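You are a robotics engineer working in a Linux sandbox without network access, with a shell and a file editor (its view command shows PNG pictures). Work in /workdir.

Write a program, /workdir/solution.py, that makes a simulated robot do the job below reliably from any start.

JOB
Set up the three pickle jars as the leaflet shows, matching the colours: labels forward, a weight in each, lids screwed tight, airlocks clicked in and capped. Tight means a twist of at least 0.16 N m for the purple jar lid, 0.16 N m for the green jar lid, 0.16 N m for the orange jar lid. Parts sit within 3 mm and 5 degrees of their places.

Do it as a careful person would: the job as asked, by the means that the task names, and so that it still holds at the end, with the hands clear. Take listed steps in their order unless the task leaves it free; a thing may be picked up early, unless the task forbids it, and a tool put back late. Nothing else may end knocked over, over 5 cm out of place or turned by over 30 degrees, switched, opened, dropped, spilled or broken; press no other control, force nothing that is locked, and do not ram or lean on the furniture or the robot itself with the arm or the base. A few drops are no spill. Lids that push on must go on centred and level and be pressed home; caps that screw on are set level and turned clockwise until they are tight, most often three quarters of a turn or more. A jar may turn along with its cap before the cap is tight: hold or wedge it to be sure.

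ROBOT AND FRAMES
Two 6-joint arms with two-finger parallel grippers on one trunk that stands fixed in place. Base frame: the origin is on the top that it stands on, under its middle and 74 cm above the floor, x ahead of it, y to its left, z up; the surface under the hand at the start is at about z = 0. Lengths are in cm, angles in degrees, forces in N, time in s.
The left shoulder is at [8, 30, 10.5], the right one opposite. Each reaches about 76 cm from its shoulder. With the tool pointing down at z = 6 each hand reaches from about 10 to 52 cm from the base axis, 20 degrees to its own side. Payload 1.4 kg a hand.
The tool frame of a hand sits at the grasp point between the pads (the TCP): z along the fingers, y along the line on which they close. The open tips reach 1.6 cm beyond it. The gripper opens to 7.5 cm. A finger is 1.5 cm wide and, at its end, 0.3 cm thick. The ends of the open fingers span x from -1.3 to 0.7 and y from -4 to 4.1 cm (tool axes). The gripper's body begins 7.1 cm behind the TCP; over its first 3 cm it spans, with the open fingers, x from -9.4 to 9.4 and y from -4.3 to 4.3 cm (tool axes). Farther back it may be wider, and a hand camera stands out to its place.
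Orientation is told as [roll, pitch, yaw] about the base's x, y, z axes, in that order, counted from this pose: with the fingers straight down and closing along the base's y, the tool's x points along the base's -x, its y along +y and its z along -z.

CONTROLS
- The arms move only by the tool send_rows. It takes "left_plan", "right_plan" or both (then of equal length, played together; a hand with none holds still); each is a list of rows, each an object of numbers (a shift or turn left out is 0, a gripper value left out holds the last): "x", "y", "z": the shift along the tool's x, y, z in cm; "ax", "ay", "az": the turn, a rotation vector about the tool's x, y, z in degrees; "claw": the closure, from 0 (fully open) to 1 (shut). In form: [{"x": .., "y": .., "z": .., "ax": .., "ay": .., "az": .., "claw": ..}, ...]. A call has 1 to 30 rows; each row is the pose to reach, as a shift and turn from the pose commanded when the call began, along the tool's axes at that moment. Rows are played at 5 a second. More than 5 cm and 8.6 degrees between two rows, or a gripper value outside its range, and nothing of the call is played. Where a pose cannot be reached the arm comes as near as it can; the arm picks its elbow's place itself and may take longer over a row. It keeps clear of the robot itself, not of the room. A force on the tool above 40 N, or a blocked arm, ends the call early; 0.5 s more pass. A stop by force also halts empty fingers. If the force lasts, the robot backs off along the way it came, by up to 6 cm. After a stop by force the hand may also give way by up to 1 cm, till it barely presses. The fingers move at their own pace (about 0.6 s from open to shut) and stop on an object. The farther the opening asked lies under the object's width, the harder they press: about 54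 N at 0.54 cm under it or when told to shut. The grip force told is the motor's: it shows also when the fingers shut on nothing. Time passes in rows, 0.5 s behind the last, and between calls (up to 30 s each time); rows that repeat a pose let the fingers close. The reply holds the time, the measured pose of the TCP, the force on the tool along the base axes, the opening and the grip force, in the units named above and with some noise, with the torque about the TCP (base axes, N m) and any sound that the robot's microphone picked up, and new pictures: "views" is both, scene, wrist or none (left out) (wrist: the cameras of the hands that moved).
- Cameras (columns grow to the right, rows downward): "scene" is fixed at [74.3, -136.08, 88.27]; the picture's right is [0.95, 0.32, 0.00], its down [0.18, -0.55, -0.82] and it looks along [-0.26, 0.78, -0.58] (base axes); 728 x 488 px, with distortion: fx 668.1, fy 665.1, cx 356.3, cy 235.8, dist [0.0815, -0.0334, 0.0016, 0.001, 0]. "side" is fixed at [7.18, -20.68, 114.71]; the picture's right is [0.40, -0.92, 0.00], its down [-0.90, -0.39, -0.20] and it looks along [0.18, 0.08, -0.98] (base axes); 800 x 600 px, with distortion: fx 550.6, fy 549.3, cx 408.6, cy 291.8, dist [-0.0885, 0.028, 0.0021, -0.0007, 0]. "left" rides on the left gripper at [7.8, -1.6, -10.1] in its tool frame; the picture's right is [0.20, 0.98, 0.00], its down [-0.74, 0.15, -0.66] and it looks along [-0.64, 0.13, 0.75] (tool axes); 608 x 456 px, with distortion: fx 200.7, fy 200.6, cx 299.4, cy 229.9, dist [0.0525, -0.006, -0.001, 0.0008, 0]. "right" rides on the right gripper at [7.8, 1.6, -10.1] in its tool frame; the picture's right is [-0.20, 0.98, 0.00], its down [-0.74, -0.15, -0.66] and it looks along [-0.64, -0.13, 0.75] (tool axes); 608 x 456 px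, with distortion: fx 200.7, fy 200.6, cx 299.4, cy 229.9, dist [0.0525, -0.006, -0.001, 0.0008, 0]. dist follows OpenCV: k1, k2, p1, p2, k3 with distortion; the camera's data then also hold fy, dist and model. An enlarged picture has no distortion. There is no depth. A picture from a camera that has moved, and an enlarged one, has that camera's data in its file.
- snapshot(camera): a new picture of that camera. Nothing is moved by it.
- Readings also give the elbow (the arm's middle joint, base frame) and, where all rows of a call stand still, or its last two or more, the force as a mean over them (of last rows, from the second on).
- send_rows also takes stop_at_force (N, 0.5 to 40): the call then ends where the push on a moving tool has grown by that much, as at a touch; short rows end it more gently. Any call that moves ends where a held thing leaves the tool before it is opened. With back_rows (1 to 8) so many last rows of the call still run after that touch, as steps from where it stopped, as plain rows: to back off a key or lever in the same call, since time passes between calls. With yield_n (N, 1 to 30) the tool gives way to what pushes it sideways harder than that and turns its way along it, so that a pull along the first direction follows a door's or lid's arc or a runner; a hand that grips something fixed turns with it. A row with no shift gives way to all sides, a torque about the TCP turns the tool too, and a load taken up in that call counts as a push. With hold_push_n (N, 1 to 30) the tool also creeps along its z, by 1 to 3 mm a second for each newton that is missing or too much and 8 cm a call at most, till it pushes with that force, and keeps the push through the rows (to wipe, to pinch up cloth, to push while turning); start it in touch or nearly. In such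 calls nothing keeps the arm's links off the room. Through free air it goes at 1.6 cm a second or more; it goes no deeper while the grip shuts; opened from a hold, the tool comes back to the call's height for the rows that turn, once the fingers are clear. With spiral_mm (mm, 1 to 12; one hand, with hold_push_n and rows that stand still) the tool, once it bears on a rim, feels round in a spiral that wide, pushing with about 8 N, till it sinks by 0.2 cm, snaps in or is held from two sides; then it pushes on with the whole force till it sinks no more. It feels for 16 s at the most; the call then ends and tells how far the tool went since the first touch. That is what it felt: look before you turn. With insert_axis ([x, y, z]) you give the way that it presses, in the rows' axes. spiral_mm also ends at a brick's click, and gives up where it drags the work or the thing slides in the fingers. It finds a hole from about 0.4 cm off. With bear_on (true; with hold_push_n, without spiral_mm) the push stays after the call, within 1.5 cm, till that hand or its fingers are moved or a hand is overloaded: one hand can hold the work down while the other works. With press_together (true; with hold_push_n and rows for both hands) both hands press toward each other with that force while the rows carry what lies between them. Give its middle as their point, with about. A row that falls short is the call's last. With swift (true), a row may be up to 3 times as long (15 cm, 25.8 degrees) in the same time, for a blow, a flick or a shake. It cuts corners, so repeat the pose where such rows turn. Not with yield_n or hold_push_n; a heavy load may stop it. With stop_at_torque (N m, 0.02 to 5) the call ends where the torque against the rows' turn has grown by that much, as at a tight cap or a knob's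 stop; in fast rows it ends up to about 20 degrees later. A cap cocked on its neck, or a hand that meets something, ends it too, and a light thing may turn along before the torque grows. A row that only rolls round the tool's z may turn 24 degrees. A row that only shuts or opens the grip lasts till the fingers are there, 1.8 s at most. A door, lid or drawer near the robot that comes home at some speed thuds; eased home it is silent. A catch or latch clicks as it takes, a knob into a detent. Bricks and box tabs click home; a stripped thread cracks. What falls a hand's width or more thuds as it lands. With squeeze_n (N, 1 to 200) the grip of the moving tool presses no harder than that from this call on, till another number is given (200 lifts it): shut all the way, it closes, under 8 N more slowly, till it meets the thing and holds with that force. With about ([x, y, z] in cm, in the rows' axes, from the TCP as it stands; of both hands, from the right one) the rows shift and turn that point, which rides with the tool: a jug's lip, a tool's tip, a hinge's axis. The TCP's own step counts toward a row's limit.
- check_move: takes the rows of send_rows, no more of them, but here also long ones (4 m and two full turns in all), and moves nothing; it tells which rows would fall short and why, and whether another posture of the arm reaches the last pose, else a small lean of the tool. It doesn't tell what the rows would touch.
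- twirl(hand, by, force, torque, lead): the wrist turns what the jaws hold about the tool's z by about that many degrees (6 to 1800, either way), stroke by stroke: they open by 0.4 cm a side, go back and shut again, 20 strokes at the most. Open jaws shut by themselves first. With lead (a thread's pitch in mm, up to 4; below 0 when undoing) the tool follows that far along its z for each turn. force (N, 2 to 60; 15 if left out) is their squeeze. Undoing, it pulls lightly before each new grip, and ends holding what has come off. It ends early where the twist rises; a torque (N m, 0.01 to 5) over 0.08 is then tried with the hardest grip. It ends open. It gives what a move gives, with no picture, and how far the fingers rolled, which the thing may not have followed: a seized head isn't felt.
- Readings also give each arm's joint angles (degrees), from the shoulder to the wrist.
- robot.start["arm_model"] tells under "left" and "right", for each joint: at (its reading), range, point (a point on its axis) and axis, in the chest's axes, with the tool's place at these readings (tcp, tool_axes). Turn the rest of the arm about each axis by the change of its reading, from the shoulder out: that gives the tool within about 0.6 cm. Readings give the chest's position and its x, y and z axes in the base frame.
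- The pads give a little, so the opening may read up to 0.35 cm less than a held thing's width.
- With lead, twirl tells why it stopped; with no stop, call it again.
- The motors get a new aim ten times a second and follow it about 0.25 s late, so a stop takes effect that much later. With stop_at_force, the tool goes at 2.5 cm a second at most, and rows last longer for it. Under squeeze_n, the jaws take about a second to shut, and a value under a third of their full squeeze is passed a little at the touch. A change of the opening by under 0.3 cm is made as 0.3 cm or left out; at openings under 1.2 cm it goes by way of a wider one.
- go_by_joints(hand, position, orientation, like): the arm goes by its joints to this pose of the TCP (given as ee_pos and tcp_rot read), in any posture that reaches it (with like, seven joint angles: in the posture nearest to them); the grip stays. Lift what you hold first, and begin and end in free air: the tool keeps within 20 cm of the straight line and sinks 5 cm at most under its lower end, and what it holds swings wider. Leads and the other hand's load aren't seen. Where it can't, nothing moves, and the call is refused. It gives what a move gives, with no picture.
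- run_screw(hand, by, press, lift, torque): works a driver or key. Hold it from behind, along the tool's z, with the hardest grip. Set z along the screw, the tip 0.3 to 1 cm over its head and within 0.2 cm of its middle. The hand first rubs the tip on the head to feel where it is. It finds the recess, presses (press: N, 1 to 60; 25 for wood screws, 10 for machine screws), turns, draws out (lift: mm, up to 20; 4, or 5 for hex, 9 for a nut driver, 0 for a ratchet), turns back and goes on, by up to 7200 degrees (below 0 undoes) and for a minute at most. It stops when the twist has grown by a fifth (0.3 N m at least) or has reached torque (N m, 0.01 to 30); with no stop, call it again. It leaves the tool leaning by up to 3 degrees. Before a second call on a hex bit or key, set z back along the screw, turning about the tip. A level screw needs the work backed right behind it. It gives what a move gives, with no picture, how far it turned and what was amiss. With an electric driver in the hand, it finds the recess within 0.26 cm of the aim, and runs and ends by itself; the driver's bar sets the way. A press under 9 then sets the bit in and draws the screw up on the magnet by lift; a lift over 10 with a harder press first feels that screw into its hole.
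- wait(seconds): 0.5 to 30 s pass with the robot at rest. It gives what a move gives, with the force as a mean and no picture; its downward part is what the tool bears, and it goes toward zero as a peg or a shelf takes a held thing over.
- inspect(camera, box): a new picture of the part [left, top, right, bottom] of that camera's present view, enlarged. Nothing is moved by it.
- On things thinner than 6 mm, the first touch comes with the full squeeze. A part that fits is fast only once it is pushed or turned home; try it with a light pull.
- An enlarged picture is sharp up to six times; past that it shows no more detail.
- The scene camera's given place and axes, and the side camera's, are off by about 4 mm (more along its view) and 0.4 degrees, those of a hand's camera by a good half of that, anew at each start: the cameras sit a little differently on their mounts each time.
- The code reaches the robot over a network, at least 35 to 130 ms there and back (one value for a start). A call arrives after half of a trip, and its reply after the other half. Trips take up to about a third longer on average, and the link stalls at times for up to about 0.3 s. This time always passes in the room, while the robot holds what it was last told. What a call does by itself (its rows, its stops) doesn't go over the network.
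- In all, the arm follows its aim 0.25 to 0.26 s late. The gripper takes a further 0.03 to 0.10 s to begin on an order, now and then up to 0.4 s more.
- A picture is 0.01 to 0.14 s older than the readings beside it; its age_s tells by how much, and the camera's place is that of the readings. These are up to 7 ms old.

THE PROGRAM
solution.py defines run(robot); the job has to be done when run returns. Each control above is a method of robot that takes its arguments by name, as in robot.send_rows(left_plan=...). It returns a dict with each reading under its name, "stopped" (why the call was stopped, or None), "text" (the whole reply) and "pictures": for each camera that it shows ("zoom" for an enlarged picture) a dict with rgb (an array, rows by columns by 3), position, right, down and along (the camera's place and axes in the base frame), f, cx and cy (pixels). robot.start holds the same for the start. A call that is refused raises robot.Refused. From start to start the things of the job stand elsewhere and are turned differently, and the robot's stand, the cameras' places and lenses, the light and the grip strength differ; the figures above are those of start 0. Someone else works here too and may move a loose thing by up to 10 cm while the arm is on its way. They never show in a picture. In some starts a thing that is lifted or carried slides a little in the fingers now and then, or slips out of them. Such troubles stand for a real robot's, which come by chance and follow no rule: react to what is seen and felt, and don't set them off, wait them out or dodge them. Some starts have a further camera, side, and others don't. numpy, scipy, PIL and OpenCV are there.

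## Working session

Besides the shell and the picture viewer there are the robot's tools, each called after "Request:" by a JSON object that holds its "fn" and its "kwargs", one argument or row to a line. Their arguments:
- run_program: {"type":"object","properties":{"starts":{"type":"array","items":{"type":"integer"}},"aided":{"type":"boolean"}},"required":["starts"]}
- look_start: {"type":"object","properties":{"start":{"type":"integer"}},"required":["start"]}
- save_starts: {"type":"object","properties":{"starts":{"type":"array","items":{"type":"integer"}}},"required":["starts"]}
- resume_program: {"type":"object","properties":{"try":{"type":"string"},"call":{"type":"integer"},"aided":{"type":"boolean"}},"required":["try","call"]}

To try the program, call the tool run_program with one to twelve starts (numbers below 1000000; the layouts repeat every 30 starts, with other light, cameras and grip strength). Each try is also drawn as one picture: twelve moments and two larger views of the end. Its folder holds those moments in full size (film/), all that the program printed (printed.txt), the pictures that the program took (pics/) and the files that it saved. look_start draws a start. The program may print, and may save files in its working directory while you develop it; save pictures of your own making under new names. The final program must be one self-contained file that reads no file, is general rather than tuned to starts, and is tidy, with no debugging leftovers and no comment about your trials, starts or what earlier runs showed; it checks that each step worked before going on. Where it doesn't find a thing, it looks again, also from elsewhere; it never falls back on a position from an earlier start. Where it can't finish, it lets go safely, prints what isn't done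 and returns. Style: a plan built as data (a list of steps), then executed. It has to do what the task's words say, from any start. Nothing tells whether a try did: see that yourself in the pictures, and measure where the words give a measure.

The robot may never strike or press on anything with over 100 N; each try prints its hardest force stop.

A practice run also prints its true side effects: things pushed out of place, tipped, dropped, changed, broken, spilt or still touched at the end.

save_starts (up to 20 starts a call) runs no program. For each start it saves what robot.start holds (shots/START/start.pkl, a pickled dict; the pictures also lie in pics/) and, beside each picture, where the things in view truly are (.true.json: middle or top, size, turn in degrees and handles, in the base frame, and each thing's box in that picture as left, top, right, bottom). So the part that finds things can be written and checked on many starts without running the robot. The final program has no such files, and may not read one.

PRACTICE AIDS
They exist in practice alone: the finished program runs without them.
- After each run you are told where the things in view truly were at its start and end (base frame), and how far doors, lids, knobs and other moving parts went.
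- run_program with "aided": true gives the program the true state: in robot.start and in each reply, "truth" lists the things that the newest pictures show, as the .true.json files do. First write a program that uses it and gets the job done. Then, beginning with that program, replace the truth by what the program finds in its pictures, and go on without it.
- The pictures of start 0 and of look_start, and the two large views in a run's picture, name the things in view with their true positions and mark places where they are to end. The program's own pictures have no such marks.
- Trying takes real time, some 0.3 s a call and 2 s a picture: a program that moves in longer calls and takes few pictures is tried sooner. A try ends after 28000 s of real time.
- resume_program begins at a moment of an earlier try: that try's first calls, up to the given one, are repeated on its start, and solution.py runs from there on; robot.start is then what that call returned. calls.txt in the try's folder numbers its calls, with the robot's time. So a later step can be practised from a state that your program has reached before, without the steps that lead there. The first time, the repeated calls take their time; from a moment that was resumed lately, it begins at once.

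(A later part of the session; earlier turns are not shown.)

```bash
cd /workdir && cat dev/full.py && cat dev/mockjob.py && cat dev/build.sh
```

```text
"""Runs the built program with logging; the truth (aided) is used for the log only."""
from harness import *
import jars
from jars import *
def pack(view):
    v=View.__new__(View); v.__dict__.update(view.__dict__)
    v.image=cv2.imencode('.png',np.clip(view.image,0,255).round().astype(np.uint8))[1]; return v
def unpack(v):
    v.image=cv2.imdecode(v.image,1).astype(np.float32); return v
def instrument(P):
    os.makedirs('fits',exist_ok=True); rec=[]; of=jars.fit
    def fit(view,thing,*a,**k):
        f=of(view,thing,*a,**k); rec.append((view,thing,f,a)); return f
    jars.fit=fit
    def note(tag,view,thing,f,start,ok,extra=''):
        t=P.true(thing) if thing.kind in NAMES_KINDS else None
        mid=place(f.pose)+f.pose[:3,2]*{'jar':4.7,'weight':1.225}.get(thing.kind,thing.shape.middle)
        P.say(f'  {tag}',thing,'ok' if ok else 'NO','q %.2f vis %.2f'%(f.quality,f.in_sight),np.array(f.by_piece) if tag=='identify' else '','moved',between(start,f.pose).round(1),'at',mid,'lean %.1f'%lean(f.pose),*(['err',mid-t['centre'],'tilt',t['tilt'],'yaw',t['yaw'],'%.0f'%bearing(f.pose[:3,2 if thing.kind=='airlock' else 0])] if t else []),extra)
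        im=dbg.draw(view,thing,start,k=1,col=(255,0,0)); im=dbg.draw(view,thing,f.pose,im,k=1)
        fn=f'fits/{P.n:04d}_{tag}_{thing.kind}'; Image.fromarray(im).save(fn+'.jpg',quality=85)
        pickle.dump((pack(view),thing,start,f,t),open(fn+'.pkl','wb'))
    def wrap(cls,name,getthing):
        f0=getattr(cls,name)
        def g(s,*a,**k):
            rec.clear(); th=getthing(s,*a); start=None if th is None else (a[0].load if name=='measure_held' else th.pose).copy()
            r=f0(s,*a,**k)
            if name=='identify':
                for kind in a[3]:
                    c=[x for x in rec if x[1].kind==kind]
                    if c:
                        b=best_of(x[2] for x in c); view,thing,_,aa=next(x for x in c if x[2] is b); thing=Thing(kind,thing.colour,b.pose)
                        note(name,view,thing,b,aa[0],r[0] is not None and r[0].kind==kind,'merit %.2f'%r[1])
            elif rec:
                b=best_of(x[2] for x in rec); note(name,rec[0][0],th,b,start,r is not None and r is not False,getattr(a[0],'name',getattr(a[0],'hand',''))+(f' labels {np.round(th.labels,1)}' if th.kind=='jar' else ''))
            return r
        setattr(cls,name,g)
    wrap(Job,'measure',lambda s,eye,th,*a:th); wrap(Job,'measure_held',lambda s,arm:arm.held); wrap(Job,'sight_rack',lambda s,arm:s.find('rack')[0]); wrap(Job,'identify',lambda s,*a:None)
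    trace(P,Job,['survey','search','lay_out','pick','put_down','drag','clear_for','seat_jar','put_in','screw_lid','click_airlock','put_stand_back','calibrate','recover','set_aside','lose','clear_hands'])
    oa=Job.attempt
    def attempt(s,action):
        def act():
            try: return action()
            except (Trouble,P.Refused) as e: P.troubles.append(f'{P.n}: {e}'); raise
        s.step=getattr(s,'step',-2)+1; checkpoint(P,s,f'{s.step:02d}_{P.n}') if s.step>=0 else None
        P.say('cpu %.0f'%time.process_time()); return oa(s,act)
    Job.attempt=attempt; P.troubles=[]
    os_=Job.search
    def search(s):
        os_(s)
        for th in s.things:
            c=[t for t in P.all if NAMES.get(t['name'])==(th.kind,th.colour)]
            if c and th.kind!='leaflet':
                t=min(c,key=lambda t:norm(np.array(t['centre'])-th.middle)); e=norm((th.middle-t['centre'])[:2])
                if e>1.6: P.say('BAD',th,th.middle,t); P.troubles.append(f'{P.n}: BAD {th} {e:.1f}')
    Job.search=search
NAMES_KINDS=(*PARTS,'stand')
def finish(P):
    print('calls',P.n,'t',P.last_t,'cpu %.0f'%time.process_time(),*P.troubles,sep=' | ')
def run(robot,no_side=False):
    if no_side: robot.start['pictures'].pop('side',None)
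    P=Proxy(robot); instrument(P); oi=Job.__init__
    def init(s,r): oi(s,r); P.B=s
    Job.__init__=init
    try: jars.run(P)
    finally: finish(P)
def resume(robot,path,upto=None):
    P,B,_=restore(robot,path); instrument(P); k=B.step; B.step-=1
    try: B.execute(B.plan()[k:upto])
    finally: finish(P)
import sys,time; sys.path.insert(0,'/workdir/dev')
from harness import *
from jars import *
import mock, common, jars
BIG=pickle.load(open('/workdir/dev/big.pkl','rb'))
def true_things(i):
    th=[]
    for j in [i]+([i+30] if i<10 else []):
      for t in common.truth(j):
        x=from_truth(t)
        if x.kind=='leaflet': continue
        if not any(o.kind==x.kind and o.colour==x.colour and norm(o.middle-x.middle)<1 for o in th): th.append(x)
    return th
class MockJob(Job):
    def say(s,*a): print(*a,file=s.out,flush=True)
    def measure(s,arm,thing,doubt=1.0): return thing.pose
    def measure_held(s,arm): return True
    def sight_rack(s,arm): return s.calibration.rack()
    def review(s,*a): pass
    def search(s): pass
    def read_label(s,jar): return 0
    def confirm(s,*a): pass
    def pick(s,thing,move):
        s.say('   pick',thing,move.arm.hand,'cost %.1f'%move.cost,'final' if move.final else 'via',thing.middle,'->',place(move.end),'tilts',180-lean(move.tools)); s.picks+=1; s.worst=max(s.worst,move.cost)
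        return super().pick(thing,move)
    def drag(s,thing,drag):
        s.say('   drag',thing,drag.arm.hand,'cost %.1f'%drag.cost,thing.middle,drag.gain); s.drags+=1
        return super().drag(thing,drag)
    def clear_for(s,thing,action,blockers):
        s.say('   clear for',thing,[str(b) for b in blockers]); s.clears+=1
        return super().clear_for(thing,action,blockers)
    def stroke(s,arm,lid,point):
        t=super().stroke(arm,lid,point); s.say('   stroke',arm.hand,len(t)*5,'tilt %.0f'%(180-lean(t[0]))); s.short=min(s.short,len(t)*5); return t
    def attempt(s,action):
        def act():
            try: return action()
            except Trouble as e: s.say('   !!',e); s.troubles.append(str(e)); raise
        s.say(getattr(action,'func',action).__name__,getattr(action,'args',''),'calls',s.robot.calls,'cpu %.0f'%(time.process_time()-s.t0))
        return super().attempt(act)
def grip(arm,thing,squeeze): arm.set_opening(thing.shape.grip_width); return True
def bear(arm,most): arm.snaps+=1
ofollow=Arm.follow
def follow(arm,tools,**o):
    if 'stop_at_torque' in o:
        arm.k=getattr(arm,'k',0)+1
        if arm.k%4 in(3,0): return 'torque'
    return ofollow(arm,tools,**o)
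Arm.grip=grip; Arm.bear_down=bear; Arm.follow=follow
def setup(i,out=sys.stdout):
    R=mock.Mock(i); B=MockJob(R); B.picks=B.drags=B.clears=B.worst=0; B.short=999; B.out=out; B.troubles=[]; B.t0=time.process_time()
    B.things=true_things(i); d=BIG[i]; cam='scene' if i in(24,) else 'side'
    rack=d[cam].pose; leaf=max((d.get((c,'leaflet')) for c in('side','scene') if d.get((c,'leaflet'))),key=lambda f:f.quality).pose
    if (place(leaf)-place(rack))@rack[:3,1]<0: rack=rack@spin(Z,180)
    B.calibration.state[-3:]=*place(rack)[:2],bearing(rack[:3,0]); B.things+=[Thing('rack',None,B.calibration.rack()),Thing('leaflet',None,leaf)]
    if not B.find('stand') and d.get((cam,'stand')): B.things.append(Thing('stand',None,d[cam,'stand'].pose))
    B.pockets=dict(zip(COLOURS,POCKETS)); B.fence_in(); return R,B
def one(i):
    with open(f'/tmp/mock{i}.txt','w') as out:
        try:
            R,B=setup(i,out); miss=B.missing()
            for kind,colour in miss: B.things.append(Thing(kind,colour,resting(Thing(kind,colour,np.eye(4)),np.array([[20.+7*len(B.missing()),-45]]),[0])[0,0]))
            B.engage(B.arms['right'])
            with contextlib.redirect_stdout(out): ok=B.execute(B.plan())
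            r=f'{i} {"ok" if ok else "FAIL"} missing {len(miss)} calls {R.calls} rows {R.rows} cpu {time.process_time()-B.t0:.0f} picks {B.picks} drags {B.drags} clears {B.clears} worst {B.worst:.1f} stroke {B.short} left {B.arms["left"].calibrated} {B.troubles[:3]}'
        except Exception as e:
            import traceback; traceback.print_exc(file=out); r=f'{i} EXC {e!r}'
    print(r,flush=True)
if __name__=='__main__':
    from multiprocessing import Pool
    ids=[int(a) for a in sys.argv[1:]] or range(30)
    with Pool(2) as p: list(p.imap_unordered(one,ids))
#!/bin/bash
cd /workdir/src; cat [a-z]_*.py > /workdir/dev/jars.py
```

```bash
cd /workdir && cat src/a_geometry.py src/b_robot.py src/c_things.py
```

```text
"""Set up three pickle jars in their rack: jars, weights, lids, airlocks, caps.

Lengths are in cm and angles in degrees. A pose is a 4 x 4 matrix in the base
frame; most functions also take stacks of poses.
"""
import collections
import contextlib
import functools
import itertools
import math
from dataclasses import dataclass, field

import cv2
import numpy as np
from scipy.spatial.transform import Rotation

X, Y, Z = np.eye(3)


class Trouble(Exception):
    """A step did not go as it should; the text says how."""


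# ---------------------------------------------------------------- geometry

def norm(vector):
    return np.linalg.norm(vector, axis=-1)


def unit(vector):
    return vector / np.maximum(norm(vector), 1e-9)[..., None]


def ramp(value, zero, one):
    return np.clip((value - zero) / (one - zero), 0, 1)


def grid(*axes):
    """All combinations of the axes' values, one to a row."""
    return np.stack(np.meshgrid(*axes, indexing='ij'), -1).reshape(-1, len(axes)).astype(float)


def frame(position=(0, 0, 0), turn=(0, 0, 0)):
    """The pose with this position and rotation vector."""
    position, turn = np.broadcast_arrays(np.asarray(position, float), np.asarray(turn, float))
    pose = np.zeros(turn.shape[:-1] + (4, 4))
    matrix = Rotation.from_rotvec(np.radians(turn).reshape(-1, 3)).as_matrix()
    pose[..., :3, :3] = matrix.reshape(turn.shape + (3,))
    pose[..., :3, 3] = position
    pose[..., 3, 3] = 1
    return pose


def spin(axis, angle):
    return frame(turn=np.multiply.outer(angle, axis))


def place(pose):
    return pose[..., :3, 3]


def turn_of(pose):
    turn = Rotation.from_matrix(pose[..., :3, :3].reshape(-1, 3, 3)).as_rotvec(degrees=True)
    return turn.reshape(pose.shape[:-2] + (3,))


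def between(start, end):
    """Shift and turn from one pose to another, in the first one's axes."""
    step = np.linalg.inv(start) @ end
    return np.concatenate([place(step), turn_of(step)], -1)


def apply(pose, points):
    return points @ np.swapaxes(pose[..., :3, :3], -1, -2) + place(pose)[..., None, :]


def to_local(pose, points):
    return (points - place(pose)) @ pose[:3, :3]


def moved(pose, shift):
    return frame(shift) @ pose


def turned(pose, turn, about):
    """The pose turned by a rotation vector of the base frame about a point."""
    return frame(about, turn) @ frame(-np.asarray(about)) @ pose


def swung(pose, angles):
    """The pose turned about the vertical through its origin."""
    return turned(pose, np.multiply.outer(angles, Z), place(pose))


def lean(pose):
    """The angle between the pose's z and the vertical."""
    return np.degrees(np.arccos(np.clip(pose[..., 2, 2], -1, 1)))


def righting(pose):
    """The smallest turn that makes the pose's z vertical."""
    return unit(np.cross(pose[..., :3, 2], Z)) * lean(pose)[..., None]


def bearing(vector):
    return np.degrees(np.arctan2(vector[..., 1], vector[..., 0]))


def wrapped(angle):
    return (angle + 180) % 360 - 180


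def line(start, end, step=1.5, turn_step=5):
    """Poses along the straight way from start (left out) to end."""
    way = between(start, end)
    count = max(1, math.ceil(max(norm(way[:3]) / step, norm(way[3:]) / turn_step)))
    part = np.arange(1, count + 1)[:, None] / count
    return start @ frame(part * way[:3], part * way[3:])


@dataclass
class Solid:
    """An obstacle: a box whose edges along z are rounded, at most to a cylinder."""
    pose: np.ndarray
    half: np.ndarray
    rounding: float = 0.0

    def at(self, pose):
        return Solid(pose @ self.pose, self.half, self.rounding)

    def distance(self, points):
        out = np.abs(to_local(self.pose, points)) - self.half
        side = norm(np.maximum(out[..., :2] + self.rounding, 0)) - self.rounding
        return np.hypot(np.maximum(side, 0), np.maximum(out[..., 2], 0))

    def points(self):
        """Points all over its walls."""
        around = np.linspace(0, 2 * np.pi, 16, endpoint=False) + np.pi / 16
        ways = np.c_[np.cos(around), np.sin(around)]
        rim = np.sign(ways) * (self.half[:2] - self.rounding) + self.rounding * ways
        levels = np.linspace(-self.half[2], self.half[2], 2 + int(self.half[2]))
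        return apply(self.pose, np.vstack([np.c_[rim, np.full(16, z)] for z in levels]))


def block(half_x, half_y, low, high, rounding=0.0):
    return Solid(frame([0, 0, (low + high) / 2]), np.array([half_x, half_y, (high - low) / 2]), rounding)


def drum(radius, low, high):
    return block(radius, radius, low, high, radius)


def clearance(balls, solids, enough=4.0):
    """The least gap between each set of balls (x, y, z, radius) and the solids."""
    flat = balls.reshape(-1, 4)
    gap = np.full(len(flat), float(enough))
    low, high = (flat[:, :3] - flat[:, 3:]).T.copy(), (flat[:, :3] + flat[:, 3:]).T.copy()
    for solid in solids:
        middle, size = place(solid.pose), np.abs(solid.pose[:3, :3]) @ solid.half + enough
        near = np.flatnonzero((low[0] < middle[0] + size[0]) & (high[0] > middle[0] - size[0])
                              & (low[1] < middle[1] + size[1]) & (high[1] > middle[1] - size[1])
                              & (low[2] < middle[2] + size[2]))
        if len(near):
            gap[near] = np.minimum(gap[near], solid.distance(flat[near, :3]) - flat[near, 3])
    return gap.reshape(balls.shape[:-1]).min(-1)


# ---------------------------------------------------------------- the robot's build

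SHOULDER, UPPER_ARM, FOREARM, WRIST, HAND, TCP_OFFSET, ELBOW_BEND = 2.0, 26.4, 25.22, 7.4, 16.62, 4.4, 13.78
BASES = {'left': np.array([6, 30, 10.5]), 'right': np.array([6, -30, 10.5])}
JOINT_LOW = np.array([-148, -50, ELBOW_BEND + 16, -88, -88, -118])  # a straighter elbow makes the arm sway
JOINT_HIGH = np.array([148, 118, 175, 88, 88, 118])
JOINT_GIVE = np.array([0.15, 0.15, 0.2, 4.8, 4.4, 4.4])  # degrees per N m
FULLY_OPEN = 7.5
FINGERS_DOWN = spin(Y, 180)

# Balls (x, y, z, radius) that cover upper arm, forearm and wrist, each in its link's frame.
LINK_BALLS = [np.array([(0, 0, z, 4.5) for z in (16, 21)] + [(0, 0, UPPER_ARM, 5.5)]),
              np.array([(0, 0, z, 3.8) for z in (6, 11, 16, 21, FOREARM)]),
              np.array([(-4, 0, 3, 3.6), (-6, 0, WRIST, 3.7), (-2, 0, WRIST, 3.6)])]
# The same for the gripper's motor, rails, camera stalk and camera, in the tool frame.
BODY_BALLS = np.array([(-4.4, 0, z, 3.2) for z in (-11, -14, -17)] + [(-8.4, 0, -10.3, 2.0)]
                      + [(x, y, -8.2, 1.1) for x in (-8.9, -6, -3.2, -0.4) for y in (-3.5, -1.2, 1.2, 3.5)]
                      + [(x, 0, -12, 1.0) for x in (0, 2, 4, 6)])
CAMERA_BALLS = {'left': (8.6, -1.7, -11, 1.7), 'right': (8.6, 1.7, -11, 1.7)}
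# Cuts through a finger: z, the x of its sloped edge, its thickness. Its straight edge is at x = 0.7.
FINGER_CUTS = np.array([(1.6, -0.75, 0.3), (0.6, -1.7, 0.4), (-0.4, -2.6, 0.55), (-1.4, -3.5, 0.65),
                        (-2.6, -4.6, 1.1), (-3.8, -5.7, 1.6), (-4.8, -7.8, 2.0), (-5.9, -9.8, 2.4),
                        (-7.2, -9.8, 2.4)])


def facing(azimuth, tilt, roll=0):
    """The tool's orientation with level pads and the fingers tilted from straight down toward an azimuth."""
    return spin(Z, azimuth) @ spin(-Y, tilt) @ FINGERS_DOWN @ spin(Z, roll)


def links(hand, joints):
    """The poses of upper arm, forearm, wrist and tool."""
    q = np.moveaxis(joints, -1, 0)[..., None]
    upper = frame(BASES[hand], q[0] * Z) @ frame(SHOULDER * X, q[1] * Y)
    fore = upper @ frame(UPPER_ARM * Z, (q[2] - ELBOW_BEND) * Y)
    wrist = fore @ frame(FOREARM * Z, (q[3] + ELBOW_BEND) * Y)
    tool = wrist @ frame(WRIST * Z, q[4] * X) @ spin(Z, q[5][..., 0]) @ frame([TCP_OFFSET, 0, HAND])
    return upper, fore, wrist, tool


def forward(hand, joints):
    return links(hand, joints)[-1]


def backward(hand, tool, straightest=ELBOW_BEND):
    """The joint angles for a tool pose; a pose that is too far is drawn in toward the shoulder."""
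    centre = place(tool) - tool[..., :3, :3] @ [TCP_OFFSET, 0, HAND] - BASES[hand]
    heading = bearing(centre)
    axes = spin(-Z, heading) @ tool
    side = np.arcsin(np.clip(-axes[..., 1, 2], -1, 1))
    pitch = np.arctan2(axes[..., 0, 2], axes[..., 2, 2]) % (2 * np.pi)
    roll = np.arctan2(axes[..., 1, 0], axes[..., 1, 1])
    out = norm(centre[..., :2]) - SHOULDER - WRIST * np.sin(pitch)
    up = centre[..., 2] - WRIST * np.cos(pitch)
    stretch = (out ** 2 + up ** 2 - UPPER_ARM ** 2 - FOREARM ** 2) / (2 * UPPER_ARM * FOREARM)
    bend = np.arccos(np.clip(stretch, -1, math.cos(math.radians(straightest - ELBOW_BEND))))
    shoulder = np.arctan2(out, up) - np.arctan2(FOREARM * np.sin(bend), UPPER_ARM + FOREARM * np.cos(bend))
    joints = np.degrees(np.stack([np.radians(heading), shoulder, bend, pitch - shoulder - bend, side, roll], -1))
    return joints + [0, 0, ELBOW_BEND, -ELBOW_BEND, 0, 0]


def strained(hand, joints, force):
    """The pose to command so that the soft joints stay where they are while the fingertips exert a force."""
    tips = place(forward(hand, joints + np.vstack([np.zeros(6), 1e-3 * np.eye(6)])) @ frame(Z))
    levers = (tips[1:] - tips[0]) / math.radians(1e-3) / 100
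    return forward(hand, joints + JOINT_GIVE * (levers @ force))


def finger_points(opening):
    """Points on the two fingers, in the tool frame."""
    one = np.array([(x, opening / 2 + y, z) for z, edge, thick in FINGER_CUTS
                    for x, y in ((0.7, 0), (0.7, thick), (edge, 0), (edge, thick), (edge / 2, thick))])
    return one, one * [1, -1, 1]


def hand_balls(hand, opening):
    fingers = np.vstack(finger_points(opening))
    return np.vstack([np.c_[fingers, np.zeros(len(fingers))], BODY_BALLS, CAMERA_BALLS[hand]])


def carried(pose, balls):
    points = apply(pose, balls[:, :3])
    return np.concatenate([points, np.broadcast_to(balls[:, 3:], points.shape[:-1] + (1,))], -1)


def arm_balls(hand, joints):
    return np.concatenate([carried(*pair) for pair in zip(links(hand, joints), LINK_BALLS)], -2)


# The camera pole, and the arms' pedestals with their plates.
ROBOT_SOLIDS = [drum(4.8, 0, 6), drum(3.2, 0, 90)] + [
    solid.at(frame(base * [1, 1, 0])) for base in BASES.values() for solid in (drum(5.2, 0, 14), block(3.8, 10.2, 0, 1.2))]


def joint_errors(joints, errors):
    """How far the joints truly stand from their readings: an offset each, and a sag under the arm's weight."""
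    q = np.radians(np.moveaxis(joints, -1, 0))
    pitch = q[1] + q[2] + q[3]
    hand = np.sin(pitch) * (0.6 + 0.4 * np.cos(q[4]))
    elbow = np.sin(q[1] + q[2] - math.radians(ELBOW_BEND)) + 0.3 * hand
    none = np.zeros_like(pitch)
    loads = np.stack([none, np.sin(q[1]) + 0.6 * elbow - 1, elbow - 1, hand, np.cos(pitch) * np.sin(q[4]),
                      np.sin(pitch) * np.sin(q[5])], -1)
    return errors[..., :6] + errors[..., 6:12] * loads


# The spread of these errors, and of the shift and turn of the hand's camera on its mount.
ERROR_SPREAD = [0.7, 0.7, 0.9, 2.8, 2.8, 2.8] + [0.01, 0.5, 0.8, 1.2, 0.8, 0.6] + [0.28] * 3 + [0.25] * 3


# ---------------------------------------------------------------- the things

COLOURS = ('purple', 'green', 'orange')
PARTS = ('jar', 'weight', 'lid', 'airlock', 'cap')
ROUND = ('weight', 'lid', 'cap')
POCKETS = (-10.0, 0.0, 10.0)
POCKET_FLOOR, RACK_TOP = 0.8, 2.5


def rings(*cuts):
    """Points on circles (radius, z) about the z axis."""
    around = np.linspace(0, 2 * np.pi, 48, endpoint=False)
    return np.vstack([np.c_[r * np.cos(around), r * np.sin(around), np.full(48, z)] for r, z in cuts])


def slab(xs, ys, zs):
    """Points along the long edges of a box."""
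    return grid(np.linspace(*xs, 16), ys, zs)


def rounded_square(half, rounding, zs):
    return np.vstack([rings(*((rounding, z) for z in zs)) + corner
                      for corner in grid((-1, 1), (-1, 1), (0,)) * (half - rounding)])


@dataclass
class Shape:
    """A kind of thing. Its origin is the middle of its foot (an airlock's tip), with z up when it is fitted."""
    solids: list  # what it fills
    pieces: list  # convex pieces whose outlines show in a picture: (points, how the inside looks)
    middle: float = 0.0  # z of its middle
    grip_z: float = 0.0  # z at which the fingers take it
    grip_width: float = 0.0
    seat: float = 0.0  # z of its origin over the table when it is fitted
    entry: float = 0.0  # how far above its seat it begins to go in
    period: float = 1.0  # the least turn about z after which its outline is the same


LABEL = grid((-1.85, 1.85), (-2.8,), (3.22, 4.96))  # the white field on a jar's front
FACES = spin(Z, np.arange(0, 360, 90))
BOARD = frame([0, -9.5, 0], [-29, 0, 0])
SHAPES = {
    'jar': Shape([block(2.8, 2.8, 0, 7.2, 0.5), drum(2.55, 7.2, 9.4)],
                 [(rounded_square(2.6, 0.7, (0.3, 6.35)), 'pickles'), (rounded_square(2.8, 0.75, (0, 6.8)), 'glass'),
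                  (rings((2.5, 7.6), (2.5, 9.4)), 'glass'), *((label, 'label') for label in apply(FACES, LABEL))],
                 4.0, 4.8, 5.6, POCKET_FLOOR, 1.7, period=90),
    'weight': Shape([drum(1.9, 0, 0.9), drum(0.8, 0.9, 2.45)],
                    [(rings((1.75, 0), (1.9, 0.15), (1.9, 0.75), (1.75, 0.9)), 'pale'),
                     (rings((0.78, 2.0), (0.8, 2.2), (0.62, 2.45)), 'knob')], 1.0, 2.0, 1.6, 7.2, 3.0),
    'lid': Shape([drum(2.95, 0, 1.8), drum(1.0, 1.8, 2.4)],
                 [(rings((2.94, 0), (2.95, 1.83)), 'paint'), (rings((2.95, 1.83)), 'top'),
                  (rings((0.99, 1.83), (0.97, 2.4)), 'dark')], 1.2, 1.35, 5.8, 8.8, 1.4),
    'airlock': Shape([drum(0.45, 0, 0.9), drum(0.9, 0.9, 1.7), drum(1.5, 1.7, 6.7)],
                     [(rings((0.28, 0), (0.42, 0.35), (0.42, 0.72)), 'paint'), (rings((0.78, 0.9), (0.78, 1.5)), 'paint'),
                      (rings((0.78, 1.5), (1.48, 2.3), (1.48, 3.1)), 'paint'), (rings((0.8, 3.1), (0.8, 5.4)), 'paint'),
                      (rings((1.48, 4.55), (1.48, 4.7)), 'thin paint'), (rings((1.48, 3.1), (1.48, 6.7)), 'glass')],
                     3.35, 4.2, 2.96, 10.3, 0.9),
    'cap': Shape([drum(1.9, 0, 1.6)],
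                 [(rings((1.88, 0), (1.88, 1.5), (1.8, 1.6)), 'pale'), (rings((1.82, 1.58)), 'bright')],
                 0.8, 1.35, 3.76, 15.7, 1.3),
    'rack': Shape([block(15, 4.5, 0, RACK_TOP), block(17.5, 1.3, 0, 0.5)],
                  [(slab((-15, 15), (side * 2.9, side * 4.5), (0, RACK_TOP)), 'wood') for side in (-1, 1)]
                  + [(slab((-14.8, 14.8), (-3, 3), (0, RACK_TOP)), 'wood')]
                  + [(slab((x - 3.08, x + 3.08), (-3.08, 3.08), (RACK_TOP,)), 'hollow') for x in POCKETS],
                  1.2, period=180),
    'stand': Shape([block(9.5, 2.2, 0, 1.8)], [(slab((-9.5, 9.5), (-2.2, 2.2), (0, 1.8)), 'wood')], 0.9, 1.35, 4.4, period=180),
    'leaflet': Shape([Solid(BOARD @ frame([0, 5, 15]), np.array([21, 5, 15.5]))],
                     [(apply(BOARD, slab((-21, 21), (0,), (0, 30.4))), 'bright')], 13.0, period=360),
}


@dataclass(eq=False)
class Thing:
    kind: str
    colour: str
    pose: np.ndarray
    pocket: str = None  # the colour of the jar that it has been fitted to
    labels: np.ndarray = field(default_factory=lambda: np.zeros(4))  # the evidence for a label on each of a jar's faces
    turned: float = 0.0  # how far a lid has been screwed on
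    clicked: bool = False

    def __str__(self):
        return f'{self.colour or ""} {self.kind}'.strip()

    @property
    def shape(self):
        return SHAPES[self.kind]

    @property
    def middle(self):
        return place(self.pose) + self.shape.middle * self.pose[:3, 2]

    @property
    def loose(self):
        return self.kind in (*PARTS, 'stand') and not self.pocket

    def solids(self, pose=None):
        return [solid.at(self.pose if pose is None else pose) for solid in self.shape.solids]

    def points(self, pose=None):
        return np.vstack([solid.points() for solid in self.solids(pose)])


def solids_of(things):
    return [solid for thing in things for solid in thing.solids()]
```

```bash
cd /workdir && cat src/d_vision.py src/e_finding.py
```

```text
# ---------------------------------------------------------------- measuring in pictures

# Each colour's hues (where they begin, are sure, and end) and the saturation at which it is sure.
HUES = {'purple': ((270, 288, 342, 356), 0.42), 'green': ((48, 62, 132, 150), 0.42),
        'orange': ((12, 20, 31, 38), 0.5), 'wood': ((24, 32, 48, 58), 0.33)}
ON_TOP = ('top', 'dark', 'bright', 'hollow')  # the looks of pieces that show from above only


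def saturation(rgb):
    return np.ptp(rgb, axis=-1) / (rgb.max(-1) + 12)


def tint(rgb, colour):
    """How surely (0 to 1) the pixels have this colour."""
    hues, sure = HUES[colour]
    hue = cv2.cvtColor(np.float32(rgb), cv2.COLOR_RGB2HSV)[..., 0] if rgb.size else rgb[..., 0]
    return np.float32(np.interp(hue, hues, (0, 1, 1, 0)) * ramp(saturation(rgb), 0.14, sure))


def edge_likeness(look, colour, inner, outer):
    """How well (0 to 1) the colours inside and outside an edge suit a piece with this look."""
    light = (inner.sum(-1) + 20) / (outer.sum(-1) + 20)
    if look in ('paint', 'pickles', 'wood'):
        colour = 'wood' if look == 'wood' else colour
        return ramp(tint(inner, colour) - tint(outer, colour), 0.12, 0.5)
    if look == 'thin paint':
        return 0.5 * ramp(tint(inner, colour) - tint(outer, colour), 0.1, 0.5)
    if look == 'dark':
        return tint(outer, colour) * ramp(light, 0.87, 0.6)
    if look == 'hollow':
        return 0.5 * tint(outer, 'wood') * ramp(light, 0.92, 0.7)
    if look == 'glass':
        return 0.6 - 0.5 * tint(inner, colour) * ramp(tint(outer, colour), 0.6, 0.2)
    if look == 'label':
        return ramp((inner.min(-1) + 10) / (outer.min(-1) + 10), 1.2, 1.6) * ramp(saturation(outer) - saturation(inner), 0.04, 0.16)
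    if look == 'top':
        return tint(inner, colour) * ramp(light, 1.05, 1.2)
    if look == 'bright':
        return ramp(saturation(inner), 0.35, 0.2) * ramp(light, 1.02, 1.15)
    return ramp(saturation(inner), 0.5, 0.35)


def camera_pose(picture):
    u, _, v = np.linalg.svd(np.column_stack([picture['right'], picture['down'], picture['along']]))
    pose = frame(picture['position'])
    pose[:3, :3] = u @ v
    return pose


class View:
    """A picture with its camera's pose and lens, and the convex point sets that hide parts of it."""

    def __init__(self, picture, pose, balance, screens=()):
        self.image = cv2.GaussianBlur(picture['rgb'].astype(np.float32), (0, 0), 0.7) * np.float32(balance)
        self.size = np.array(self.image.shape[1::-1])
        self.focal = np.array([picture['f'], picture.get('fy', picture['f'])])
        self.centre = np.array([picture['cx'], picture['cy']])
        self.lens = picture.get('dist', (0, 0, 0, 0))[:4]
        self.pose = pose
        self.screens = list(screens)

    def depth(self, points):
        return (points - place(self.pose)) @ self.pose[:3, 2]

    def flat(self, points):
        local = to_local(self.pose, points)
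        return local[..., :2] / np.maximum(local[..., 2:], 0.05)

    def pixel(self, points):
        x, y = np.moveaxis(self.flat(points), -1, 0)
        k1, k2, p1, p2 = self.lens
        r2 = np.minimum(x * x + y * y, 4)
        scale = 1 + k1 * r2 + k2 * r2 * r2
        bent = [x * scale + 2 * p1 * x * y + p2 * (r2 + 2 * x * x), y * scale + p1 * (r2 + 2 * y * y) + 2 * p2 * x * y]
        return np.stack(bent, -1) * self.focal + self.centre

    def shows(self, pixels, margin=3):
        return ((pixels >= margin) & (pixels <= self.size - 1 - margin)).all(-1)

    def sample(self, pixels, image=None):
        image = self.image if image is None else image
        where = pixels.astype(np.float32).reshape(len(pixels), -1, 2)
        values = cv2.remap(image, where, None, cv2.INTER_LINEAR, borderMode=cv2.BORDER_REPLICATE)
        return values.reshape(pixels.shape[:-1] + image.shape[2:])

    def hull(self, points):
        """The points that make the outline of a convex set, in order."""
        points = points[self.depth(points) > 0.8]
        if len(points) < 3:
            return points[:0]
        return points[cv2.convexHull(self.flat(points).astype(np.float32), returnPoints=False)[:, 0]]

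    def covers(self, hull, points, margin):
        """Which points appear inside an outline, or within a margin (as an angle in radians) of it."""
        if len(hull) < 3:
            return np.zeros(len(points), bool)
        corners = self.flat(hull)
        outward = unit(np.roll(corners, -1, 0) - corners)[:, ::-1] * [1, -1]
        return (self.flat(points) @ outward.T - (corners * outward).sum(1) < margin).all(1)

    def hides(self, points, margin=0.012):
        hidden = np.zeros(len(points), bool)
        distance = norm(points - place(self.pose))
        for screen in self.screens:
            hidden |= self.covers(self.hull(screen), points, margin) & (distance > norm(screen - place(self.pose)).min())
        return hidden


def turned_away(piece, eye):
    """Whether a piece that shows from one side only has its back to the eye."""
    points, look = piece
    middle = points.mean(0)
    if look == 'label':
        return unit(eye - middle) @ unit(middle * [1, 1, 0]) < 0.3
    return look in ON_TOP and eye[2] < points[:, 2].min() + 1


def outline(view, shape, pose):
    """The outline of a shape: its points in sight, their tangents and pieces, and what share of all they are."""
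    hulls = [view.hull(apply(pose, points)) for points, _ in shape.pieces]
    spacing = max(0.06, 2.5 * norm(place(pose) - place(view.pose)) / view.focal[0])
    parts, eye = [np.zeros((0, 7))], to_local(pose, place(view.pose))
    for index, hull in enumerate(hulls):
        if len(hull) < 3 or turned_away(shape.pieces[index], eye):
            continue
        sides = np.roll(hull, -1, 0) - hull
        ends = np.cumsum(norm(sides))
        along = np.arange(spacing / 2, ends[-1], spacing * (0.4 if shape.pieces[index][1] == 'label' else 1))
        side = np.searchsorted(ends, along)
        tangents = unit(sides[side])
        points = hull[side] + sides[side] - tangents * (ends[side] - along)[:, None]
        keep = np.ones(len(points), bool)
        for other, (_, look) in enumerate(shape.pieces):
            if other != index and look == shape.pieces[index][1] and look not in ('hollow', 'label'):
                keep &= ~view.covers(hulls[other], points, -0.001)
        parts.append(np.c_[points, tangents, np.full(len(points), index)][keep])
    edges = np.vstack(parts)
    seen = view.shows(view.pixel(edges[:, :3])) & ~view.hides(edges[:, :3])
    return edges[seen, :3], edges[seen, 3:6], edges[seen, 6], seen.sum() / max(len(seen), 1)


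def edges_across(view, thing, pixels, outward, pieces, reach):
    """The offsets and scores of the edges that lie on short lines across an outline."""
    steps = np.arange(-reach - 4, reach + 5)
    lines = pixels[:, None] + steps[:, None] * outward[:, None]
    along = outward[:, None, ::-1] * [1.5, -1.5]
    colours = sum(view.sample(lines + k * along) for k in (-1, 0, 1)) / 3
    slope = norm(colours[:, 2:] - colours[:, :-2]) * 160 / (colours[:, 1:-1].max(-1) + 40)
    before, peak, after = slope[:, 2:-4], slope[:, 3:-3], slope[:, 4:-2]
    inner, outer = (colours[:, 1:-7] + colours[:, 2:-6]) / 2, (colours[:, 6:-2] + colours[:, 7:-1]) / 2
    sharpness = peak - np.minimum(slope[:, :-6], slope[:, 6:])
    scores = ramp(np.minimum(sharpness, 3 * sharpness - peak), 3, 14) * (peak > before) * (peak >= after)
    scores *= view.shows(lines[:, 4:-4])
    for index, (_, look) in enumerate(thing.shape.pieces):
        own = pieces == index
        scores[own] *= edge_likeness(look, thing.colour, inner[own], outer[own])
    offsets = steps[4:-4] + 0.5 * (before - after) / np.minimum(before - 2 * peak + after, -1e-6)
    return np.where(scores > 0, offsets, 0), scores.astype(float)


def consensus(offsets, scores, slopes, amounts, blur, draws=600):
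    """Of many changes that put a few outline points on edges, the one that puts the most of them there."""
    count, reach = slopes.shape[1], offsets.shape[1] // 2
    if not scores.any():
        return -amounts
    drawn = np.random.default_rng(0).choice(scores.size, (draws, count + 1), p=scores.ravel() / scores.sum())
    chosen = slopes[drawn // scores.shape[1]] / blur
    stiffness = np.swapaxes(chosen, 1, 2) @ chosen + np.eye(count)
    pull = np.einsum('dpc,dp->dc', chosen, offsets.ravel()[drawn] / blur) - amounts
    changes = np.vstack([np.zeros(count), np.linalg.solve(stiffness, pull[..., None])[..., 0]])
    steps = np.arange(-reach, reach + 1)
    support = np.minimum(scores @ np.exp(-0.5 * ((steps[:, None] - steps) / blur) ** 2), 1)
    expected = np.rint(changes @ slopes.T).astype(int)
    found = support[np.arange(len(slopes)), np.clip(expected, -reach, reach) + reach] * (np.abs(expected) <= reach)
    return changes[(found.mean(1) - 0.003 * np.square(amounts + changes).sum(1)).argmax()]


@dataclass
class Fit:
    pose: np.ndarray
    quality: float  # the share of the visible outline that lies on a suitable edge
    in_sight: float  # the share of the outline that is visible
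    by_piece: list  # the quality of each piece's outline
    amounts: np.ndarray
    covariance: np.ndarray


def fit(view, thing, start, freedom, reaches=(20, 10, 5, 3)):
    """Move a thing from a start pose until its outline lies on the picture's edges.

    The columns of freedom are the shifts and turns (in the start's axes) that are one standard deviation.
    """
    count = freedom.shape[1]

    def pose_at(amounts):
        step = amounts @ freedom.T
        return start @ frame(step[..., :3], step[..., 3:])

    amounts, weights, stiffness = np.zeros(count), np.zeros(1), np.eye(count)
    for reach in reaches:
        pose = pose_at(amounts)
        points, tangents, pieces, in_sight = outline(view, thing.shape, pose)
        if len(points) < 12:
            return Fit(start, 0.0, 0.0, [0.0] * len(thing.shape.pieces), np.zeros(count), np.eye(count))
        pixels = view.pixel(points)
        outward = unit(view.pixel(points + 0.01 * tangents) - pixels)[:, ::-1] * [1, -1]
        offsets, scores = edges_across(view, thing, pixels, outward, pieces, reach)
        nudged = apply(pose_at(amounts + 1e-3 * np.eye(count)), to_local(pose, points))
        slopes = ((view.pixel(nudged) - pixels) * outward).sum(-1).T / 1e-3
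        change = consensus(offsets, scores, slopes, amounts, max(reach / 9, 1.0))
        for blur in np.repeat(np.geomspace(max(reach / 6, 1.5), max(reach / 12, 0.8), 3), 2):
            misses = offsets - (slopes @ change)[:, None]
            pulls = scores * np.exp(-0.5 * (misses / blur) ** 2)
            total = pulls.sum(1)
            weights = total / (total + 0.05)
            weighted = slopes.T * weights / (4 * blur * blur)
            stiffness = weighted @ slopes + np.eye(count)
            change += np.linalg.solve(stiffness, weighted @ ((pulls * misses).sum(1) / (total + 1e-9)) - amounts - change)
        amounts = amounts + change
    by_piece = [weights[pieces == index].sum() / max((pieces == index).sum(), 1) for index in range(len(thing.shape.pieces))]
    due = np.array([look != 'label' for _, look in thing.shape.pieces])[pieces.astype(int)]
    return Fit(pose_at(amounts), weights.sum() / max(due.sum(), 12), in_sight, by_piece, amounts, np.linalg.inv(stiffness))


def freedom(pose, about, axes, shifts, turns):
    """Freedom for a fit: spreads of shifts along the given axes, and of turns round them at a point."""
    axes, lever = pose[:3, :3].T @ axes, to_local(pose, about)
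    turning = axes * turns
    return np.block([[axes * shifts, np.radians(np.cross(lever, turning.T).T)], [np.zeros((3, 3)), turning]])


class Calibration:
    """A Kalman filter over both arms' errors and the rack's place, fed with pictures of the rack."""

    def __init__(self, mounts):
        self.mounts = mounts
        self.state = np.zeros(2 * len(ERROR_SPREAD) + 3)
        self.covariance = np.diag(np.square(2 * ERROR_SPREAD + [1.5, 1.5, 3.0]))

    def errors(self, hand, state=None):
        first = len(ERROR_SPREAD) * (hand == 'right')
        return (self.state if state is None else state)[..., first:first + len(ERROR_SPREAD)]

    def shift(self, hand, state=None):
        """What makes up for the errors in the working posture, where the TCP truly is where it reads."""
        posture = np.array([0, 25, 72.5, 82.5, 0, 0])
        return place(forward(hand, posture) - forward(hand, posture + joint_errors(posture, self.errors(hand, state))))

    def tool(self, hand, reading, state=None):
        """Where the tool truly is when it reads so."""
        joints = backward(hand, reading)
        return moved(forward(hand, joints + joint_errors(joints, self.errors(hand, state))), self.shift(hand, state))

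    def joints(self, hand, tool):
        """The joint readings at which the tool truly is there."""
        joints = backward(hand, moved(tool, -self.shift(hand)))
        return joints - joint_errors(joints, self.errors(hand))

    def camera(self, hand, reading, state=None):
        errors = self.errors(hand, state)
        return self.tool(hand, reading, state) @ frame(errors[..., 12:15], errors[..., 15:]) @ self.mounts[hand]

    def rack(self, state=None):
        x, y, yaw = np.moveaxis((self.state if state is None else state)[..., -3:], -1, 0)
        return frame(np.stack([x, y, 0 * x], -1), yaw[..., None] * Z)

    def learn(self, hand, reading, view, rack):
        """Take in a picture. Returns the rack's pose as this arm has to aim at it from here, or None."""
        states = self.state + 1e-3 * np.vstack([np.zeros(len(self.state)), np.eye(len(self.state))])
        seen = np.linalg.inv(self.camera(hand, reading, states)) @ self.rack(states)
        slopes = between(seen[0], seen[1:]).T / 1e-3
        start = view.pose @ seen[0]
        play = freedom(start, place(view.pose), np.eye(3), [0.06] * 3, [0.2] * 3)
        spread = np.linalg.cholesky(slopes @ self.covariance @ slopes.T + play @ play.T)
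        pixels = 2.5 * view.focal[0] * math.sqrt(np.square(spread[:3]).sum()) / norm(place(seen[0]))
        found = fit(view, rack, start, spread, search_reaches(pixels))
        if found.quality < 0.45 or found.in_sight < 0.12:
            return None
        gain = self.covariance @ slopes.T @ np.linalg.inv(spread).T
        self.state = self.state + gain @ found.amounts
        self.covariance = self.covariance + gain @ (found.covariance - np.eye(6)) @ gain.T
        return self.camera(hand, reading) @ np.linalg.inv(view.pose) @ found.pose


def search_reaches(pixels):
    """Ever shorter search lines for a fit whose start may be so many pixels off."""
    return [reach for reach in (48, 32, 20, 20, 10, 10) if reach < 1.6 * pixels] + [6, 4, 3]


# ---------------------------------------------------------------- finding things in pictures

def stances(kind, tilts=None):
    """The poses in which a thing may rest on the table with its middle over the origin."""
    shape = SHAPES[kind]
    poses = []
    for tilt in tilts or (90 if kind == 'airlock' else 0,):
        yaws = np.arange(0, shape.period if tilt % 180 == 0 else 360, 15.0 if kind in PARTS else 5.0)
        pose = spin(Y, -tilt) @ frame(-shape.middle * Z)
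        lowest = min(apply(pose, points)[:, 2].min() for points, _ in shape.pieces)
        poses.append(frame(-lowest * Z, np.outer(yaws, Z)) @ pose)
    return np.concatenate(poses)


@functools.cache
def probes(kind):
    """Points inside the part of a thing that has its colour, and points round that part."""
    shape = SHAPES[kind]
    pieces = [points for points, look in shape.pieces if look == shape.pieces[0][1]]
    inner = np.vstack([points - 0.35 * np.clip(points - points.mean(0), -1, 1) for points in pieces])
    whole = np.vstack(pieces)
    x, y, _ = np.abs(whole).max(0) + 1.0
    if kind == 'leaflet':
        inner = apply(BOARD @ frame([0, 0, 15.2], 90 * X), border(19.5, 13.7))
        outer = apply(BOARD @ frame([0, 0, 15.2], 90 * X), border(23, 17.2))
    elif kind in ('rack', 'stand'):
        outer = border(x, y) + 0.8 * Z
    else:
        outer = rings(*((x * (1.2 if kind == 'jar' else 1), z) for z in np.quantile(whole[:, 2], (0.2, 0.6))))[::3]
    return np.random.default_rng(0).permutation(inner)[:56], outer


def border(half_x, half_y):
    """Points round a level rectangle."""
    along = np.linspace(-1, 1, 10)
    return np.vstack([grid(along, (-1, 1), (0,)), grid((-1, 1), along, (0,))]) * [half_x, half_y, 0]


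def likeness(view, thing):
    """A picture of how much the pixels look like the thing; nothing where they are screened."""
    if thing.kind in ('weight', 'cap', 'leaflet'):
        image = 1.5 * np.log(view.image.min(-1) + 20)
    else:
        image = tint(view.image, thing.colour or 'wood')
    for screen in view.screens:
        hull = view.hull(screen)
        if len(hull) > 2:
            cv2.fillConvexPoly(image, np.clip(view.pixel(hull), -9999, 9999).round().astype(np.int32), np.nan)
    return np.pad(image, 1, constant_values=np.nan)


def contrasts(view, image, kind, poses, step=1):
    """For each pose, by how much more a likeness picture holds inside the thing than round it."""
    def values(points):
        points = apply(poses, points[::step])
        pixels = np.where(view.depth(points)[..., None] > 1, view.pixel(points), -1)
        x, y = np.moveaxis(np.clip(pixels.round() + 1, 0, view.size + 1).astype(int), -1, 0)
        return np.sort(image[y, x], -1)

    def share(values, part):
        return np.take_along_axis(values, (part * np.isfinite(values).sum(-1, keepdims=True)).astype(int), -1)[..., 0]

    inner, outer = map(values, probes(kind))
    inside = np.mean([share(inner, part) for part in (0.05, 0.15, 0.3, 0.5, 0.7)], 0)
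    outside = np.mean([share(outer, part) for part in (0.3, 0.45, 0.6, 0.75, 0.85)], 0)
    in_sight = np.isfinite(inner).mean(-1) * np.isfinite(outer).mean(-1)
    return np.nan_to_num((inside - outside) * ramp(in_sight, 0.1, 1) ** 0.4)


def likely_poses(view, thing, poses, count, apart):
    """Those of the poses that suit the picture best and lie apart."""
    image = likeness(view, thing)
    poses = poses[view.shows(view.pixel(place(poses)), -view.size.max()) & (view.depth(place(poses)) > 1)]
    if len(poses) > 20000:
        poses = poses[np.argsort(-contrasts(view, image, thing.kind, poses, 7))[:10000]]
    scores = contrasts(view, image, thing.kind, poses)
    ends = apply(poses, np.array([[0, 0, 0], [0, 0, 2 * thing.shape.middle], [thing.shape.period / 40, 0, 0]]))
    chosen = []
    while len(chosen) < count and scores.max(initial=0) > 0.08:
        best = scores.argmax()
        chosen.append(poses[best])
        scores[norm(ends - ends[best]).max(1) < apart] = 0
    return chosen


def spread(poses, spots):
    return moved(poses, spots[:, None]).reshape(-1, 4, 4)


def fit_resting(view, thing, pose, doubt):
    """Fit a thing that rests within about doubt of a pose."""
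    middle = place(pose @ frame(thing.shape.middle * Z))
    tilt = 2.5 if thing.kind == 'airlock' else 1.5 if thing.pocket else 0.05
    turn = 0.01 if thing.kind in ROUND else (6 if thing.kind in PARTS else 2.5) * doubt
    far = view.depth(middle) > 40
    leeway = freedom(pose, middle, np.eye(3), [doubt, doubt, 0.05 if far else 0.3], [tilt, tilt, turn])
    return fit(view, thing, pose, leeway, search_reaches(2 * doubt * view.focal[0] / view.depth(middle)))


def best_of(fits):
    return max(filter(None, fits), key=lambda found: found.quality * found.in_sight ** 0.3, default=None)


def locate(view, thing, poses, count, apart):
    """The best fit of a thing that begins at one of the likeliest of these poses, or None."""
    return best_of(fit_resting(view, thing, pose, apart / 2) for pose in likely_poses(view, thing, poses, count, apart))


def fit_held(view, thing, tool, hold):
    """Fit a thing that may have slid and turned between the pads."""
    def fit_from(pose, play, reaches):
        leeway = freedom(pose, place(tool @ frame(Z)), tool[:3, :3], [0.3 * play, 0.15, 0.3 * play], [0.4, 3.0 * play, 0.4])
        return fit(view, thing, pose, leeway, reaches)

    slides = grid(np.linspace(-1.2, 1.2, 9), (0,), np.linspace(-1.2, 1.2, 9), (0,), np.linspace(-30, 30, 13), (0,))
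    poses = tool @ frame(Z + slides[:, :3], slides[:, 3:]) @ frame(-Z) @ hold
    unmoved = fit_from(tool @ hold, 1, (20, 10, 6, 4))
    others = [fit_from(pose, 2, (48, 32, 20, 10, 6, 4)) for pose in (tool @ hold, *likely_poses(view, thing, poses, 3, 0.4))]
    return max(unmoved, best_of(others), key=lambda found: found.quality + 0.04 * (found is unmoved))


def face_colours(view, pose, xs, y, zs):
    """The colours on a patch of a thing's front face, and how clearly (0 to 1) the view shows them."""
    points = apply(pose, grid(xs, (y,), zs))
    pixels = view.pixel(points)
    seen = view.shows(pixels) & ~view.hides(points) & (view.depth(points) > 1)
    square_on = unit(points.mean(0) - place(view.pose)) @ pose[:3, 1]
    return view.sample(pixels[:, None])[seen], ramp(square_on, 0.2, 0.55) * ramp(seen.mean(), 0.3, 0.9)


def note_labels(view, jar, found):
    """Add what a fit shows to the evidence for each face of a jar: above 0 if it looks labelled, below if not."""
    evidence = []
    for pose, outlined in zip(found.pose @ FACES, ramp(np.array(found.by_piece[-4:]), 0.3, 0.6)):
        colours, clarity = face_colours(view, pose, np.linspace(-1.5, 1.5, 9), -2.8, np.linspace(3.5, 4.7, 5))
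        evidence.append(clarity and clarity * (2 * outlined - (1 - outlined) * ramp(tint(colours, jar.colour).mean(), 0.2, 0.5)))
    jar.labels = np.clip(jar.labels + np.array(evidence), -1, 2)


def rack_labels(view, pose):
    """For the rack's front and back and each pocket along it, how much the label there has each colour."""
    labels = np.zeros((2, 3, 3))
    for side, pocket in itertools.product(range(2), range(3)):
        colours, clarity = face_colours(view, pose @ spin(Z, 180 * side), POCKETS[pocket] + np.linspace(-3, 3, 25), -4.5,
                                        np.linspace(0.6, 1.9, 6))
        labels[side, pocket] = [clarity and clarity * tint(colours, colour).mean() for colour in COLOURS]
    return labels
```

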